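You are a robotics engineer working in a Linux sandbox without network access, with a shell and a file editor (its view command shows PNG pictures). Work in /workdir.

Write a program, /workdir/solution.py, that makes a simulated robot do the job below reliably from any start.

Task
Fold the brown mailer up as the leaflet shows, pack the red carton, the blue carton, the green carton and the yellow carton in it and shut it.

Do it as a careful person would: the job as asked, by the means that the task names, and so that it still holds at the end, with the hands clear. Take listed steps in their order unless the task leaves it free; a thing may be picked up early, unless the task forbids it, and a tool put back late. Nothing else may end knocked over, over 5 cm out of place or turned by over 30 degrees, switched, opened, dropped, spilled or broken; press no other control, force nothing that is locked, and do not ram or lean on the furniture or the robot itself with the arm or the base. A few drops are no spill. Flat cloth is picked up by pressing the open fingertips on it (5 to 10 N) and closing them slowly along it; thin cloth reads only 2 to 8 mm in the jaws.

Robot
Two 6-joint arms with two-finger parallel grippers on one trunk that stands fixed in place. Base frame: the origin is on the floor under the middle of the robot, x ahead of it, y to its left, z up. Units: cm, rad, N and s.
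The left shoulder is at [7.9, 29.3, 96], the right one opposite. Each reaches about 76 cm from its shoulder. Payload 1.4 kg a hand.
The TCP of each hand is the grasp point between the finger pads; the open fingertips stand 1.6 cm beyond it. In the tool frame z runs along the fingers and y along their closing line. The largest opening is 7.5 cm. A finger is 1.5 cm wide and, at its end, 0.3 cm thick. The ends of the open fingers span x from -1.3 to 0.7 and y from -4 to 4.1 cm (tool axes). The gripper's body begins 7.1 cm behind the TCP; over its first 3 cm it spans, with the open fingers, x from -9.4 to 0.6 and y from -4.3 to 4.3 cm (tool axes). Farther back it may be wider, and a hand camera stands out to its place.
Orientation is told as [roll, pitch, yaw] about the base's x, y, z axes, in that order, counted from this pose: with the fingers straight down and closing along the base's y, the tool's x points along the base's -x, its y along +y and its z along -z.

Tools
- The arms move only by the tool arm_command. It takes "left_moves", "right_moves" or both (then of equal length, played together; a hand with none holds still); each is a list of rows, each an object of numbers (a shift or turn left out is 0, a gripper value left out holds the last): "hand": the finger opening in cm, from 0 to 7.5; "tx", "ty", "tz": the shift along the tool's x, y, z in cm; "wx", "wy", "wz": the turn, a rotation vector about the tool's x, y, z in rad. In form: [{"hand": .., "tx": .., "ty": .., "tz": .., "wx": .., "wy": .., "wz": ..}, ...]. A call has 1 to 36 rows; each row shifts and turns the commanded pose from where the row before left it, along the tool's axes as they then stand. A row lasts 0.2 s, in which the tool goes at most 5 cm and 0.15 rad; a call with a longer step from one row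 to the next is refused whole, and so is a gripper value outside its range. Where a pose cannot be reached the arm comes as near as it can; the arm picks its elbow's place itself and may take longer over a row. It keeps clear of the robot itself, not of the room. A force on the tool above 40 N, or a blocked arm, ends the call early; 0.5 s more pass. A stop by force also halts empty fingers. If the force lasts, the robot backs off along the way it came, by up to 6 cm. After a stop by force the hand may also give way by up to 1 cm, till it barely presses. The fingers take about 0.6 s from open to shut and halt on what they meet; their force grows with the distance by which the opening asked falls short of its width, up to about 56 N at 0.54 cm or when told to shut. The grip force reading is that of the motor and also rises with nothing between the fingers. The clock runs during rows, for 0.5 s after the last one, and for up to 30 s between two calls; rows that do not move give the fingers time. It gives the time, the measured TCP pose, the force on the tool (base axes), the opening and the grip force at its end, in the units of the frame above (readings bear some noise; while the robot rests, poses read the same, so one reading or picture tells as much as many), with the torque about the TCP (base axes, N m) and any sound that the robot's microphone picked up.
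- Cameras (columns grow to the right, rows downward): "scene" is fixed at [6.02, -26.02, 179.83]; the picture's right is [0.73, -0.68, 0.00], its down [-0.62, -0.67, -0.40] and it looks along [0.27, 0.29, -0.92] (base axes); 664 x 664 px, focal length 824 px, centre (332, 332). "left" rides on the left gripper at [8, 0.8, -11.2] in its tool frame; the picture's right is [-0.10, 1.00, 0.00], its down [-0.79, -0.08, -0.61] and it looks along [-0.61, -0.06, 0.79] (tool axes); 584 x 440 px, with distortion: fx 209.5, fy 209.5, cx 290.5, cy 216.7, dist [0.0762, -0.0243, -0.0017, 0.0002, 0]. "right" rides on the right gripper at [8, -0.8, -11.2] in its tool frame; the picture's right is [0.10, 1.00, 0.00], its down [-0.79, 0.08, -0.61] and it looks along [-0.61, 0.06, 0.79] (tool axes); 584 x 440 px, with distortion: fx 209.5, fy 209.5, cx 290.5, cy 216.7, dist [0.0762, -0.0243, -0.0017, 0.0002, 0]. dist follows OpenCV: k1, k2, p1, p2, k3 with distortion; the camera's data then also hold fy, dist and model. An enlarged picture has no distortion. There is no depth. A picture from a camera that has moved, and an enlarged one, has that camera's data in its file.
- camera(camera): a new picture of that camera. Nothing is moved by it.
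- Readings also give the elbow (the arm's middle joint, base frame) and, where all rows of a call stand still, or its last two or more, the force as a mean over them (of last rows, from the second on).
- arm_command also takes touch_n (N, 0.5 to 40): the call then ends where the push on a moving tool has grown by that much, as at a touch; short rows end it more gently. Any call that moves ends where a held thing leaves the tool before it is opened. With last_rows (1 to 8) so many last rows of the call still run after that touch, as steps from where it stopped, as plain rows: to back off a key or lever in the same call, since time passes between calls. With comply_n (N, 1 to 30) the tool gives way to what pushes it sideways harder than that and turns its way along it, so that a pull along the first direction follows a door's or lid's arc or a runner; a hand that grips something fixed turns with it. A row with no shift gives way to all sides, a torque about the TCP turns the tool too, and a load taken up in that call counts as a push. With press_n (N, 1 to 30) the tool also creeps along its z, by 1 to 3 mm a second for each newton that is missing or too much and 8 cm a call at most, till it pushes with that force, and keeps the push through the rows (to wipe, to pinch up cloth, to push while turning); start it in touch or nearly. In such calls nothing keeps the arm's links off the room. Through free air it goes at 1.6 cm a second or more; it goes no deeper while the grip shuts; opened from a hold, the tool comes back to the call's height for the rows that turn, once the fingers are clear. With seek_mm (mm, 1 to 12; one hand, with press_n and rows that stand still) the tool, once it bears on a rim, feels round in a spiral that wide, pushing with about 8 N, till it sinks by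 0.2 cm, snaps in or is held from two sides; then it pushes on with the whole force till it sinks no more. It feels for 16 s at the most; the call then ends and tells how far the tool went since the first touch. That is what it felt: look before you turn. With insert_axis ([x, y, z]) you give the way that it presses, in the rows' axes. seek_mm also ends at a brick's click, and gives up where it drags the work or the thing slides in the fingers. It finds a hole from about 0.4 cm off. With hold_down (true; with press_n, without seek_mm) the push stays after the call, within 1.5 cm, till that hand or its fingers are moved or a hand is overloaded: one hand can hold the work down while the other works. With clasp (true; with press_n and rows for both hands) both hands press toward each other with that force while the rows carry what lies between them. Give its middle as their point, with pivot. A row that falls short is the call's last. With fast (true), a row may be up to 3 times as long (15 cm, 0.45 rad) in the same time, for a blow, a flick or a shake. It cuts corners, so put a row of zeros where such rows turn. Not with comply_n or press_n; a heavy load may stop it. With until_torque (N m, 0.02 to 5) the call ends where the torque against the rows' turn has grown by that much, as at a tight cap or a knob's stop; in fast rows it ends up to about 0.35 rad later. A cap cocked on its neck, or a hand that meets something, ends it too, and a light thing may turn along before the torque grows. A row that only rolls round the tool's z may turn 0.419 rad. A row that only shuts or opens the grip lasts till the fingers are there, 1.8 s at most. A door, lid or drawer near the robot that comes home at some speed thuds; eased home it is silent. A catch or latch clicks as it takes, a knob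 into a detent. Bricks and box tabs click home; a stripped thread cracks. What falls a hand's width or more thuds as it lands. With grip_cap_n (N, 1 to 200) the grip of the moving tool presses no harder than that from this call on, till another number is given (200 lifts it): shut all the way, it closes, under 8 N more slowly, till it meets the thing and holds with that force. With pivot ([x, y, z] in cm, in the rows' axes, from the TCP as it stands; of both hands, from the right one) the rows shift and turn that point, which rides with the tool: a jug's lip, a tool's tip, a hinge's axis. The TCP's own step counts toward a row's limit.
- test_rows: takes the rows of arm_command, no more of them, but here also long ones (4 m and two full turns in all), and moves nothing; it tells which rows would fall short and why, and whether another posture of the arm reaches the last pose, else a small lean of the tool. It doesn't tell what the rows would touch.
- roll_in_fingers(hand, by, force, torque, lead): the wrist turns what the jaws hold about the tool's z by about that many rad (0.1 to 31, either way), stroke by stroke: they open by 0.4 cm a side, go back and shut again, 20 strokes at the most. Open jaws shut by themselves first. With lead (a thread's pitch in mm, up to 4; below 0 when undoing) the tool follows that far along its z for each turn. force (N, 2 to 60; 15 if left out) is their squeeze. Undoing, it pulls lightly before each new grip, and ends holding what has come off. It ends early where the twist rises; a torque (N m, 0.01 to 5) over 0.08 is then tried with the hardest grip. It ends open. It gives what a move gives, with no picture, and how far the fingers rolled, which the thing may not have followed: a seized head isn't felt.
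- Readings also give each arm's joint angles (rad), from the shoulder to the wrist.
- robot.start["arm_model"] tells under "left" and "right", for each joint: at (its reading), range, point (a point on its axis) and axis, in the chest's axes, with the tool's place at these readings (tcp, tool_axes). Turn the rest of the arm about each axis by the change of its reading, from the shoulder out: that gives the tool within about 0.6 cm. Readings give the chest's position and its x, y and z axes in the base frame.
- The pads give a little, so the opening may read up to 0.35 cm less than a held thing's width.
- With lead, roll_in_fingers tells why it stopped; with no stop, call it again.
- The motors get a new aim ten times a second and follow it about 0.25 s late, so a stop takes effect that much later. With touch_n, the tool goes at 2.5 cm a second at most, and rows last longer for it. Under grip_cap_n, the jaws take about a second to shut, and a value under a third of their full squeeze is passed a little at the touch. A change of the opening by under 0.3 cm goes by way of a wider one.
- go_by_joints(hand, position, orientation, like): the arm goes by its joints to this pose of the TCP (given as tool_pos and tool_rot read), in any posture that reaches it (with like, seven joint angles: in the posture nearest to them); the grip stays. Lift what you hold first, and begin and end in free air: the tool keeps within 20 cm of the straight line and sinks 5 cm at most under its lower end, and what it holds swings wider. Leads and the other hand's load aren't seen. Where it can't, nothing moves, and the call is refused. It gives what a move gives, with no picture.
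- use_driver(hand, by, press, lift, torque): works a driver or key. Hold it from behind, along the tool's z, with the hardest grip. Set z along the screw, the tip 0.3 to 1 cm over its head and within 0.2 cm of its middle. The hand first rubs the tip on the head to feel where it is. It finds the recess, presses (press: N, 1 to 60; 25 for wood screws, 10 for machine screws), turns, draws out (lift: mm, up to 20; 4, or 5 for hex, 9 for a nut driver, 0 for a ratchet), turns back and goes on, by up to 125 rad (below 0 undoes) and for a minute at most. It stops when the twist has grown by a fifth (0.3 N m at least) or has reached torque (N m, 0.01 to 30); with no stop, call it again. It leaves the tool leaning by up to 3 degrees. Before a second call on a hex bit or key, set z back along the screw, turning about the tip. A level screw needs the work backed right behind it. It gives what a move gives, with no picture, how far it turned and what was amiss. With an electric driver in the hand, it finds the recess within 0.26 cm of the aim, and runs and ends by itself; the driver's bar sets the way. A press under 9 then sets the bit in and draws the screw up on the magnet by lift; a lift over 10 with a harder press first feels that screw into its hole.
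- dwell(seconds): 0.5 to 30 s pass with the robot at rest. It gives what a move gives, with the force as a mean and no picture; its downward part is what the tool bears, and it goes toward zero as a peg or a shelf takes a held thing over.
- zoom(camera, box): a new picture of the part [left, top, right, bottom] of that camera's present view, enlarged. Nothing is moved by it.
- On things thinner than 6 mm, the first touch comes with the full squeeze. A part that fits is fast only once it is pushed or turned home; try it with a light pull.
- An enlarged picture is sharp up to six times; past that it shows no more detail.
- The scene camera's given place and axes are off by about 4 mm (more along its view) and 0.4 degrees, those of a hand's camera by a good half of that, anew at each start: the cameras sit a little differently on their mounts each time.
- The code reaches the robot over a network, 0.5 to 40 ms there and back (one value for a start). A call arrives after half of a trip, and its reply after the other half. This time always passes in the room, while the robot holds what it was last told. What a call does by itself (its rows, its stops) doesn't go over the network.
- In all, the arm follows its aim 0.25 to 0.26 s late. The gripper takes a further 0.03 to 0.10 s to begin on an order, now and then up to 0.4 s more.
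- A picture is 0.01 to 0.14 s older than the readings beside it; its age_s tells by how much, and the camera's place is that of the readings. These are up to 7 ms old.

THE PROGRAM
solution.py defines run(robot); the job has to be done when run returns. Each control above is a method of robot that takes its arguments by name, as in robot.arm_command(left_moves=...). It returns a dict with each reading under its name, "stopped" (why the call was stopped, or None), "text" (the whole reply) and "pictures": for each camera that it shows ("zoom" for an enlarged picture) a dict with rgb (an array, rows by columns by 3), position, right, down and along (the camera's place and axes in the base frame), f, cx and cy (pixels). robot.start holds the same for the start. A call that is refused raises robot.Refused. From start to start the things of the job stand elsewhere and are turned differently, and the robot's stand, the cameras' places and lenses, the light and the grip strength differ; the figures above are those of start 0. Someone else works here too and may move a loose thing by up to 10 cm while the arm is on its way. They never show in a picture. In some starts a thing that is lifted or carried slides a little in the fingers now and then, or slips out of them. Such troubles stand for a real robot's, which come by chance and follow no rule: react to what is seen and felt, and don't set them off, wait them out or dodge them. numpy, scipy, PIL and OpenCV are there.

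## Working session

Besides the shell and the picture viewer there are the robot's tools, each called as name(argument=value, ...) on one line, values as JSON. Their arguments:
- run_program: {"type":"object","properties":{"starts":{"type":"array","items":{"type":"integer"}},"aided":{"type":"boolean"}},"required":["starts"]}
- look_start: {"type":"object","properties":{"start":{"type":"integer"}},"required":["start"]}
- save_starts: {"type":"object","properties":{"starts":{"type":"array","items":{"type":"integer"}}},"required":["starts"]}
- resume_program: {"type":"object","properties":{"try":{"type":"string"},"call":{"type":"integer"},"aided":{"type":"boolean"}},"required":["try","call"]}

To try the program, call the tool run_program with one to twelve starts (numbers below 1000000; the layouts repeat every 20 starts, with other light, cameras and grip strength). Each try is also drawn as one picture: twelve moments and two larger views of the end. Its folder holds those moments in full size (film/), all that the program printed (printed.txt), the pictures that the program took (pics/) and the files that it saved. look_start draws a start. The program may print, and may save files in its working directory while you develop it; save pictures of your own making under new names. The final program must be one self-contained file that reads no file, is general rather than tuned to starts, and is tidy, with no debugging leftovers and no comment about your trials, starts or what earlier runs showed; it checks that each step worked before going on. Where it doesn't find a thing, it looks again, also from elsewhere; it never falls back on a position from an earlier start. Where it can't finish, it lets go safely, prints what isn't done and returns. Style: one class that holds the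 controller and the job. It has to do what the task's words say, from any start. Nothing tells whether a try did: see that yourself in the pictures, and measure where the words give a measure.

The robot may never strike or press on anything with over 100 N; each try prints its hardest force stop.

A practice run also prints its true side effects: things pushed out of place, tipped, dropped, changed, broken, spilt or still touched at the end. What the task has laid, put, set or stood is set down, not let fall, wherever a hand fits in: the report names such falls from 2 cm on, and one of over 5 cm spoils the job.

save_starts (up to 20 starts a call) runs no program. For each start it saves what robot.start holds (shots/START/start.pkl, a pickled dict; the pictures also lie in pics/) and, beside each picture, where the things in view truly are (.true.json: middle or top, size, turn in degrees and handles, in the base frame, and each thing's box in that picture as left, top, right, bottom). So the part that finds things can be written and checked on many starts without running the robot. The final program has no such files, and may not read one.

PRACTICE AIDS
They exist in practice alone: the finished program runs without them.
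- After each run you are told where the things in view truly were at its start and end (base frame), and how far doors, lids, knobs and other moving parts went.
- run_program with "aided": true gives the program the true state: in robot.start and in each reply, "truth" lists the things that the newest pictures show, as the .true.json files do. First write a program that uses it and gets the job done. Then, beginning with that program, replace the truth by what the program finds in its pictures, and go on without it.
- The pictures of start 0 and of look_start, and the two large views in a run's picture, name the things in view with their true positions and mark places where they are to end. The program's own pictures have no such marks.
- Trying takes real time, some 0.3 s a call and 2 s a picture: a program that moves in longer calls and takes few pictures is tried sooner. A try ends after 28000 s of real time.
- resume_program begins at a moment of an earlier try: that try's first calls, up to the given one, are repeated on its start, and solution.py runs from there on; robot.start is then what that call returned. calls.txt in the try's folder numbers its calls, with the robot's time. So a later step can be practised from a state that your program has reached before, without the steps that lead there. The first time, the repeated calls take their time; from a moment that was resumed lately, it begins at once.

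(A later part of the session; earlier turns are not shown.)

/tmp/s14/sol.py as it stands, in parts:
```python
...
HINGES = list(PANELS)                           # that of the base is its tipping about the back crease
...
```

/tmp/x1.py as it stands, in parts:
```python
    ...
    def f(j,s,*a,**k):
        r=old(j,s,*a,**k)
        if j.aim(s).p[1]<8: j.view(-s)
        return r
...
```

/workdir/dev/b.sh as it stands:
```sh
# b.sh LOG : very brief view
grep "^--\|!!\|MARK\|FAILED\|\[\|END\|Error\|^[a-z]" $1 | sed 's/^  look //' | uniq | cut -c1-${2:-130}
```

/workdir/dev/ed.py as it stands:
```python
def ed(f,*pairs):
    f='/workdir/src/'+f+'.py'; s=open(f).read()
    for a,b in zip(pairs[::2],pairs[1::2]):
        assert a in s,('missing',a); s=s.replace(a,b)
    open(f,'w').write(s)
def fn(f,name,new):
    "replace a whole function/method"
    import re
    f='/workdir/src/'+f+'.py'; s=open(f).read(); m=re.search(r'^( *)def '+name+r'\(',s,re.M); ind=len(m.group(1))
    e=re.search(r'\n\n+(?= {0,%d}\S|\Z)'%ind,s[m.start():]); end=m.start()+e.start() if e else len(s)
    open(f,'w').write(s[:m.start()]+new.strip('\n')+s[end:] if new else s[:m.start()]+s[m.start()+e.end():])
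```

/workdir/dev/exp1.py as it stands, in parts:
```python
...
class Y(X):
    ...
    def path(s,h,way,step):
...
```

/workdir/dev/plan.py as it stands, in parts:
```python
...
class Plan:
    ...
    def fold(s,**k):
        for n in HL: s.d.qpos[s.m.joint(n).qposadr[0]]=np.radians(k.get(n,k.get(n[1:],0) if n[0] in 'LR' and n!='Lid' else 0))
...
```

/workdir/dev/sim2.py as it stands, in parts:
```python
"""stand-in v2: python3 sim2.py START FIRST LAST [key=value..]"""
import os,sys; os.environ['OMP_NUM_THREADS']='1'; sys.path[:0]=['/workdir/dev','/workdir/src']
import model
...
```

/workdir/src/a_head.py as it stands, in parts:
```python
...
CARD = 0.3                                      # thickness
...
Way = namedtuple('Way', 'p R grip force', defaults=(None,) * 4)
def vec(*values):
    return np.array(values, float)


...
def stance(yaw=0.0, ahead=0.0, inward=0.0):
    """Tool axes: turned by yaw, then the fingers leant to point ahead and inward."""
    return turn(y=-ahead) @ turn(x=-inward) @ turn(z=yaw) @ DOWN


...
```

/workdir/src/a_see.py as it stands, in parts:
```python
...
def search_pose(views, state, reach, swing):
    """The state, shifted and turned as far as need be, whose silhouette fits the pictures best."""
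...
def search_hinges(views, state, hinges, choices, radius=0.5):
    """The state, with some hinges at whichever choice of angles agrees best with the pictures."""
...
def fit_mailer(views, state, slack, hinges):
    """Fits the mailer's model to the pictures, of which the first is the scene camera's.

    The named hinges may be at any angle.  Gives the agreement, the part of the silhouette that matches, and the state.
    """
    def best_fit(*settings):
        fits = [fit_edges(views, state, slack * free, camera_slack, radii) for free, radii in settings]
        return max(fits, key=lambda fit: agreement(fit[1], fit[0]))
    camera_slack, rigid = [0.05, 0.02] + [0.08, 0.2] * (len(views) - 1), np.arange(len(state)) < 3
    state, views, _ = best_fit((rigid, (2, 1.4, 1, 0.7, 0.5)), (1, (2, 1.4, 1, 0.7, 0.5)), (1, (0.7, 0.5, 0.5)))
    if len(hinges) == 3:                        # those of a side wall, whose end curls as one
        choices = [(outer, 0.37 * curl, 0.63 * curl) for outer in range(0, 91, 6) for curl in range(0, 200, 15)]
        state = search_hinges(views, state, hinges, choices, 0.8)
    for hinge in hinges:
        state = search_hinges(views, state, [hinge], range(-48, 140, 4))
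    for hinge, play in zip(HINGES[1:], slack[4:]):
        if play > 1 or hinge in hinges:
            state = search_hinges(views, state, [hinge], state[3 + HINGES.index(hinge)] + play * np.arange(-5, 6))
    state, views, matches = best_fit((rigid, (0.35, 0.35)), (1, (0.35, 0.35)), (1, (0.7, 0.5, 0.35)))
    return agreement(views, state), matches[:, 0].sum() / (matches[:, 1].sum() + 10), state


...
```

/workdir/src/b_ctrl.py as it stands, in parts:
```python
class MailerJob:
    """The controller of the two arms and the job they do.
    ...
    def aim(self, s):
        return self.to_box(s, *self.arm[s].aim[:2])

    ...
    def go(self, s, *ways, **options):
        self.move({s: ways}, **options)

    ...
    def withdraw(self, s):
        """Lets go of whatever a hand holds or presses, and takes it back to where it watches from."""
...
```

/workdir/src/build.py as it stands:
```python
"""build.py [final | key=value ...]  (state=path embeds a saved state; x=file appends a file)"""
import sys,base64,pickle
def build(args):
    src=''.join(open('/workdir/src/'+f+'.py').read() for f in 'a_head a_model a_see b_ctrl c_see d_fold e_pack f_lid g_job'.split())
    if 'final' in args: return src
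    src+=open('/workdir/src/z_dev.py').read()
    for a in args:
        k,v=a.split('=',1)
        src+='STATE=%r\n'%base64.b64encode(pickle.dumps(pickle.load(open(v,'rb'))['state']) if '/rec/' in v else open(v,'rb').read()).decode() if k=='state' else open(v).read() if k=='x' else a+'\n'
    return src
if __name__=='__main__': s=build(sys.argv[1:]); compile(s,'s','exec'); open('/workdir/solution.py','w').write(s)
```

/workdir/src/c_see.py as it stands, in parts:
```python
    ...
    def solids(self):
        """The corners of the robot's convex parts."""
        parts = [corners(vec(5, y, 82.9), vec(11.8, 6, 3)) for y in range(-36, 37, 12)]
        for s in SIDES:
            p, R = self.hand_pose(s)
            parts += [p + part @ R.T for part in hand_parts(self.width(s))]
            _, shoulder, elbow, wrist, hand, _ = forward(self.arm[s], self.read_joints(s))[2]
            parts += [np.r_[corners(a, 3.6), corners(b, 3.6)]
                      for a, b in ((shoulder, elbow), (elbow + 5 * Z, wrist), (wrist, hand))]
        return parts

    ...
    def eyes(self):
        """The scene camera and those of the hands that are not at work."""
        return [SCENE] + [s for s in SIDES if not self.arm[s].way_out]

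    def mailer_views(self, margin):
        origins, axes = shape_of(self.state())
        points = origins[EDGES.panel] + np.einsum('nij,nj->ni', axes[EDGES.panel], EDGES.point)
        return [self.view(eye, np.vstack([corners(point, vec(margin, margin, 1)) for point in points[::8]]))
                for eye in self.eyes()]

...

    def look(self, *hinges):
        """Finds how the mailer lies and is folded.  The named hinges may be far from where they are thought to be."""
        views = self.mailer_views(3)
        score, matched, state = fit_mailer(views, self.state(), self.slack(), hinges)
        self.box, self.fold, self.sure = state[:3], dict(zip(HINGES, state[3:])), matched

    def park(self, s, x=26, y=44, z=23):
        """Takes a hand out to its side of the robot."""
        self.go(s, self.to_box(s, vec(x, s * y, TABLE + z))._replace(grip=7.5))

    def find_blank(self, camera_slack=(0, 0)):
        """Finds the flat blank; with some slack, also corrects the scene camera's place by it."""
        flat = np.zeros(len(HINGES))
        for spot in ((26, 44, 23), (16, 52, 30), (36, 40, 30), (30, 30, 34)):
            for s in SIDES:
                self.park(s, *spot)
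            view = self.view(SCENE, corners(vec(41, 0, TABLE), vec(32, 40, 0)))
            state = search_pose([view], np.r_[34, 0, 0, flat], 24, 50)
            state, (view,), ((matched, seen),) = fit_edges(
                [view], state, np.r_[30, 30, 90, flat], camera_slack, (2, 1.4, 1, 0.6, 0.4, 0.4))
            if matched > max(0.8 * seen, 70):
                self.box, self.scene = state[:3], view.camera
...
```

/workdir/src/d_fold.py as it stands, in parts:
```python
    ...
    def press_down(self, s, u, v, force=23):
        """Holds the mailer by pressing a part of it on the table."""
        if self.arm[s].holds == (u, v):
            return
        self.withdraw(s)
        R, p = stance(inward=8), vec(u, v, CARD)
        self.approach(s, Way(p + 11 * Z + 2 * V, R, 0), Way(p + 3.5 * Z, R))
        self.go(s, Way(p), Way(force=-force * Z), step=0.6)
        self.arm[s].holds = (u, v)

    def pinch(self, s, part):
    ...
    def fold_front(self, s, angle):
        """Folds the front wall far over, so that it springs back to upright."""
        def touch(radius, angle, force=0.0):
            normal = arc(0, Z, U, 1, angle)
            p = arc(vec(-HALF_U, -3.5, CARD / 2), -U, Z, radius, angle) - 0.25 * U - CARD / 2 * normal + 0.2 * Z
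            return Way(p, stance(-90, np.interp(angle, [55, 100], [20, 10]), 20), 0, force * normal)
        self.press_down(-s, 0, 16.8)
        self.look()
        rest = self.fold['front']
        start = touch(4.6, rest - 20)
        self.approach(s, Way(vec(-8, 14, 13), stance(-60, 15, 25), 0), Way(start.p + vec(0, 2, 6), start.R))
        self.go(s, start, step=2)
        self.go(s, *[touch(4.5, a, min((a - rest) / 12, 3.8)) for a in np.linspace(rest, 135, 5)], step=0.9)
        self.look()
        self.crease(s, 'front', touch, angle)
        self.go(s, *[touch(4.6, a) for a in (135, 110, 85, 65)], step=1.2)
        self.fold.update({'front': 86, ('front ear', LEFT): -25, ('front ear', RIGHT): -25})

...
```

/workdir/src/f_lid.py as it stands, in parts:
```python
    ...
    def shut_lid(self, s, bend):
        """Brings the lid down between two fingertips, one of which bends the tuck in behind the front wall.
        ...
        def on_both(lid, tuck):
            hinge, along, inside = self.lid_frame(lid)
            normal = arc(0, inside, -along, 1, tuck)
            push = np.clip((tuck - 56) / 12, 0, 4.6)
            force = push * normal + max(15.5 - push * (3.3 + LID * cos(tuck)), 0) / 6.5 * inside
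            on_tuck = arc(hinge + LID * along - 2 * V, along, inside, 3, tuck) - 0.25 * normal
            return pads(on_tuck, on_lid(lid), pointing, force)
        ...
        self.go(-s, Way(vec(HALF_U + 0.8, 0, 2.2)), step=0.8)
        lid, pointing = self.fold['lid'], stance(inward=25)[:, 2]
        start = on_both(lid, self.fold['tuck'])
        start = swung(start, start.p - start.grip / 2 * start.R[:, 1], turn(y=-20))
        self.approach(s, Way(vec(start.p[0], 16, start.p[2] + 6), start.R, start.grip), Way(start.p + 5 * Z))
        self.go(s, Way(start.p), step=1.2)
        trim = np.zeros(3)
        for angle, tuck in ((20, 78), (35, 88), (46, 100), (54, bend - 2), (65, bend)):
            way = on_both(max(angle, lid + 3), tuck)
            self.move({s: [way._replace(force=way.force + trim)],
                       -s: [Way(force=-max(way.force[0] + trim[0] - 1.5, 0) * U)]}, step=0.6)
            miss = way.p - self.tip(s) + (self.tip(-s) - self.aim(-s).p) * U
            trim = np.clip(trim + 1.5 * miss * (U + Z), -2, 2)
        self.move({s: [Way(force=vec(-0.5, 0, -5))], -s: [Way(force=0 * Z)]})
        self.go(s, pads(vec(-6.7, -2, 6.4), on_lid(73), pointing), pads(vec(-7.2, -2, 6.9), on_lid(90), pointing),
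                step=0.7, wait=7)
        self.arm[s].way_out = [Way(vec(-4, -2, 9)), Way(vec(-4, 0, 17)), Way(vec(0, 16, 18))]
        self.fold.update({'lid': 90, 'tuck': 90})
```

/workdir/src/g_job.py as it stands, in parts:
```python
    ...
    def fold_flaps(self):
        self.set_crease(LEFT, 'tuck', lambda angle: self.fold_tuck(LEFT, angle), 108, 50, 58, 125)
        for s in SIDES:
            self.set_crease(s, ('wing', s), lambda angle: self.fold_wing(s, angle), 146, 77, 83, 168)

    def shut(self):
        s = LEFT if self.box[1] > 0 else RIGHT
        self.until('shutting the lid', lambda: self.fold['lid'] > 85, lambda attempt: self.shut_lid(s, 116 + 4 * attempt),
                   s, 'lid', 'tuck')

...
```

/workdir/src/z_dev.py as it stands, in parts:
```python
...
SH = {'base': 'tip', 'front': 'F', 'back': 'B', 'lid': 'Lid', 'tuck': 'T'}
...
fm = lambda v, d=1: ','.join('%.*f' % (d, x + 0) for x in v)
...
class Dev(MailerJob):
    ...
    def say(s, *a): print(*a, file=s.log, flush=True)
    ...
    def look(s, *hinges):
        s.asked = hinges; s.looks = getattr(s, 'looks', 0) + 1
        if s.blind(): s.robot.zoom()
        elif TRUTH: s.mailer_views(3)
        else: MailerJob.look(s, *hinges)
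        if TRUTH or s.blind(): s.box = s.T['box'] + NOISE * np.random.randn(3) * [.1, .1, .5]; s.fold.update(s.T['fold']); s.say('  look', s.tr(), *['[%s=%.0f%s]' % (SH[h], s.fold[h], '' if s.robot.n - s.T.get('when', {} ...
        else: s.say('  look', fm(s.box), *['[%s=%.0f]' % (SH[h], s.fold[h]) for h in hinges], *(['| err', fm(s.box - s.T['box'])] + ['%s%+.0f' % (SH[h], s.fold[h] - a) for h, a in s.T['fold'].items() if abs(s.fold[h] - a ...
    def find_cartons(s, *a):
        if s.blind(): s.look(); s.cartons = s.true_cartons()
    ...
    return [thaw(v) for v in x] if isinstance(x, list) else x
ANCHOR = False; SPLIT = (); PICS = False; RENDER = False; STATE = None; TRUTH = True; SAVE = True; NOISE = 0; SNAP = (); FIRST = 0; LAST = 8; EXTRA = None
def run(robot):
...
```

```bash
cd /workdir && cat > /tmp/e1.py <<'EOF'
import sys; sys.path.insert(0,'/workdir/dev')
from ed import *
fn('c_see','look','''
    def look(self, *hinges):
        """Finds how the mailer lies and is folded.  The named hinges may be far from where they are thought to be."""
        def adopt(*fits):
            _, matched, state = max(fits, key=lambda fit: fit[0])
            self.box, self.fold = state[:3], dict(zip(HINGES, state[3:]))
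            return matched
        expected, slack = self.state(), self.slack()
        if adopt(fit_mailer(self.mailer_views(3), expected, slack, hinges)) > 0.72:
            return
        loose = [hinge for hinge, play in zip(HINGES, slack[3:]) if play > 1 or hinge in hinges]
        for spot in (None, vec(-4, 27, 22), vec(4, 20, 30)):
            for s in self.eyes()[1:] if spot is not None else ():
                self.go(s, Way(spot))
            views = self.mailer_views(14)
            adopt(*[fit_mailer(views, start, slack, hinges) for start in (expected, search_pose(views, expected, 12, 40))])
            views = self.mailer_views(3)
            if adopt(*[fit_mailer(views, self.state(), slack, scan) for scan in (hinges, loose)]) > 0.55:
                return
        raise RuntimeError('the mailer cannot be made out')
''')
ed('a_see',"    if len(hinges) == 3:                        # those of a side wall, whose end curls as one\n        choices = [(outer, 0.37 * curl, 0.63 * curl) for outer in range(0, 91, 6) for curl in range(0, 200, 15)]\n        state = search_hinges(views, state, hinges, choices, 0.8)\n",
"    for s in SIDES:\n        if ('top', s) in hinges:                # a side wall's end curls as one\n            choices = [(outer, 0.37 * curl, 0.63 * curl) for outer in range(0, 91, 6) for curl in range(0, 200, 15)]\n            state = search_hinges(views, state, [('outer', s), ('top', s), ('inner', s)], choices, 0.8)\n")
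ed('d_fold',"        if self.arm[s].holds == (u, v):\n            return\n        self.withdraw(s)\n        R, p = stance(inward=8), vec(u, v, CARD)\n",
"        R, p = stance(inward=8), vec(u, v, CARD)\n        if self.arm[s].holds == 'base' and np.linalg.norm(self.aim(s).p - p) < 1.2:\n            return\n        self.withdraw(s)\n",
"        self.arm[s].holds = (u, v)\n","        self.arm[s].holds = 'base'\n",
"for a in np.linspace(rest, 135, 5)], step=0.9)\n        self.look()","for a in np.linspace(rest, 135, 5)], step=0.9)\n        self.fold['front'] = 133\n        self.look()")
ed('g_job',"LEFT, angle), 108, 50, 58, 125)","LEFT, angle), 100, 50, 58, 125)","146, 77, 83, 168)","160, 85, 93, 170)","lambda attempt: self.shut_lid(s, 116 + 4 * attempt)","lambda attempt: self.shut_lid(s, 112 + 3 * attempt)")
ed('f_lid',"            way = on_both(max(angle, lid + 3), tuck)\n","            way = on_both(max(angle, lid + 3), tuck)\n            self.arm[s].holds, self.arm[s].way_out = 'tuck', [Way(way.p + 9 * Z, grip=7.5), Way(way.p + vec(0, 18, 10))]\n")
ed('z_dev',"""        else: MailerJob.look(s, *hinges)
""","""        else:
            n0 = s.robot.n; pri = dict(s.fold)
            try: MailerJob.look(s, *hinges)
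            except RuntimeError:
                if not GUARD: raise
                s.say('  GUARD lost')
            if s.robot.n - n0 > 3: s.say('  WIDE look', n0 + 1, s.robot.n - n0)
""","""        else: s.say('  look', fm(s.box), *['[%s=%.0f]' % (SH[h], s.fold[h]) for h in hinges], *(['| err', fm(s.box - s.T['box'])] + ['%s%+.0f' % (SH[h], s.fold[h] - a) for h, a in s.T['fold'].items() if abs(s.fold[h] - a) > 3] if 'box' in s.T else []))
""","""        else:
            new = lambda h: h == 'base' or s.T.get('when', {}).get(h, 0) > n0
            s.say('  look', n0 + 1, fm(s.box), *['[%s=%.0f]' % (SH[h], s.fold[h]) for h in hinges], *(['| err', fm(s.box - s.T['box'])] + ['%s%+.0f%s' % (SH[h], s.fold[h] - a, '' if new(h) else '?') for h, a in s.T['fold'].items() if abs(s.fold[h] - a) > (2 if h in hinges else 5) and (new(h) or h in hinges)] if 'box' in s.T else []))
            if GUARD and 'box' in s.T:
                bad = [h for h, a in s.T['fold'].items() if new(h) and abs(s.fold[h] - a) > (25 if h[0] in ('top', 'inner') else 12)]
                far = np.abs((s.box - s.T['box']) * [1, 1, .25]).max() > .8
                if bad or far: s.say('  GUARD', n0 + 1, 'pose' * bool(far), *['%s %.0f>%.0f(%.0f)' % (SH[h], pri[h], s.fold[h], s.T['fold'][h]) for h in bad])
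                if far: s.box = s.T['box']
                s.fold.update({h: s.T['fold'][h] for h in s.T['fold'] if h in bad or (far and new(h))})
""","ANCHOR = False;","GUARD = False; ANCHOR = False;")
EOF
python3 /tmp/e1.py && grep -n "holds" src/*.py | grep -v "z_dev" | cut -c1-150; sed -i 's/\\|END\\|Error/\\|END\\|GUARD\\|WIDE\\|Error/' dev/b.sh; cat dev/looks.py; df -h /workdir | tail -1; du -sh runs
```

```text
src/b_ctrl.py:27:        """An arm's model and state.  `fit` holds its calibration."""
src/b_ctrl.py:38:            aim=Way(grip=min(self.width(s), 7.5), force=np.zeros(3)), holds=None, way_out=[], trail=[], adrift=False)
src/b_ctrl.py:202:        """Lets go of whatever a hand holds or presses, and takes it back to where it watches from."""
src/b_ctrl.py:206:        if arm.holds in ('front', 'lid', 'ear'):
src/b_ctrl.py:208:        ways, arm.holds, arm.way_out = arm.way_out, None, []
src/b_ctrl.py:229:        lost = arm.holds in COLOURS and self.width(s) < 1.5
src/b_ctrl.py:235:            elif arm.trail and arm.holds in (None, *COLOURS):
src/c_see.py:23:        """Takes a picture: the whole one, or an enlarged one of the part that holds some points."""
src/d_fold.py:6:        if self.arm[s].holds == 'base' and np.linalg.norm(self.aim(s).p - p) < 1.2:
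src/d_fold.py:11:        self.arm[s].holds = 'base'
src/d_fold.py:15:        self.arm[s].holds = part
src/d_fold.py:28:        if self.arm[s].holds == 'front' and self.width(s) > 0.12:
src/d_fold.py:49:        if self.arm[s].holds == 'lid' and self.width(s) > 0.12:
src/d_fold.py:60:        for s in sorted(SIDES, key=lambda s: self.arm[s].holds is not None):
src/e_pack.py:61:        self.arm[s].holds = colour
src/e_pack.py:75:        self.arm[s].holds, self.arm[s].trail = None, []
src/f_lid.py:32:        if self.arm[-s].holds != 'lid':
src/f_lid.py:69:            self.arm[s].holds, self.arm[s].way_out = 'tuck', [Way(way.p + 9 * Z, grip=7.5), Way(way.p + vec(0, 18, 10))]
src/g_job.py:5:        for s in sorted(SIDES, key=lambda s: self.arm[s].holds is not None):
from rec import *
import itertools
def groups(pat):
    out=[]
    for r in sorted(glob.glob('/workdir/runs/%s*'%pat)):
        D=[raw(f) for f in sorted(glob.glob(r+'/rec/*.pkl')) if os.path.getsize(f)]
        D=[d for d in D if 'look' in d['state'].get('why',{}).get('who',[])]
        for k,g in itertools.groupby(D,lambda d:d['state']['looks']): out.append(list(g))
    return out
def truth(g):
    T=g[-1]['T']; fresh={TN[t['name'][13:]] for d in g for t in d['truth'] or [] if 'now' in t}
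    return np.r_[T['box'],[T['fold'][h] for h in HINGES]],fresh|{'base'}
def label(g):
    w=g[0]['state']['why']; who=[x for x in w['who'] if x not in('view','mailer_views','look','<listcomp>')]
    return '%s:%d %s %s'%(g[0]['f'].split('/')[3][:3],g[0]['n'],who[0],','.join(SH[h] for h in w['hinges']))
/dev/vda        252G  2.8G   79G   4% /
1.2G	runs
```

```bash
cd /workdir && python3 src/build.py TRUTH=False GUARD=True
```

```text
(no output)
```

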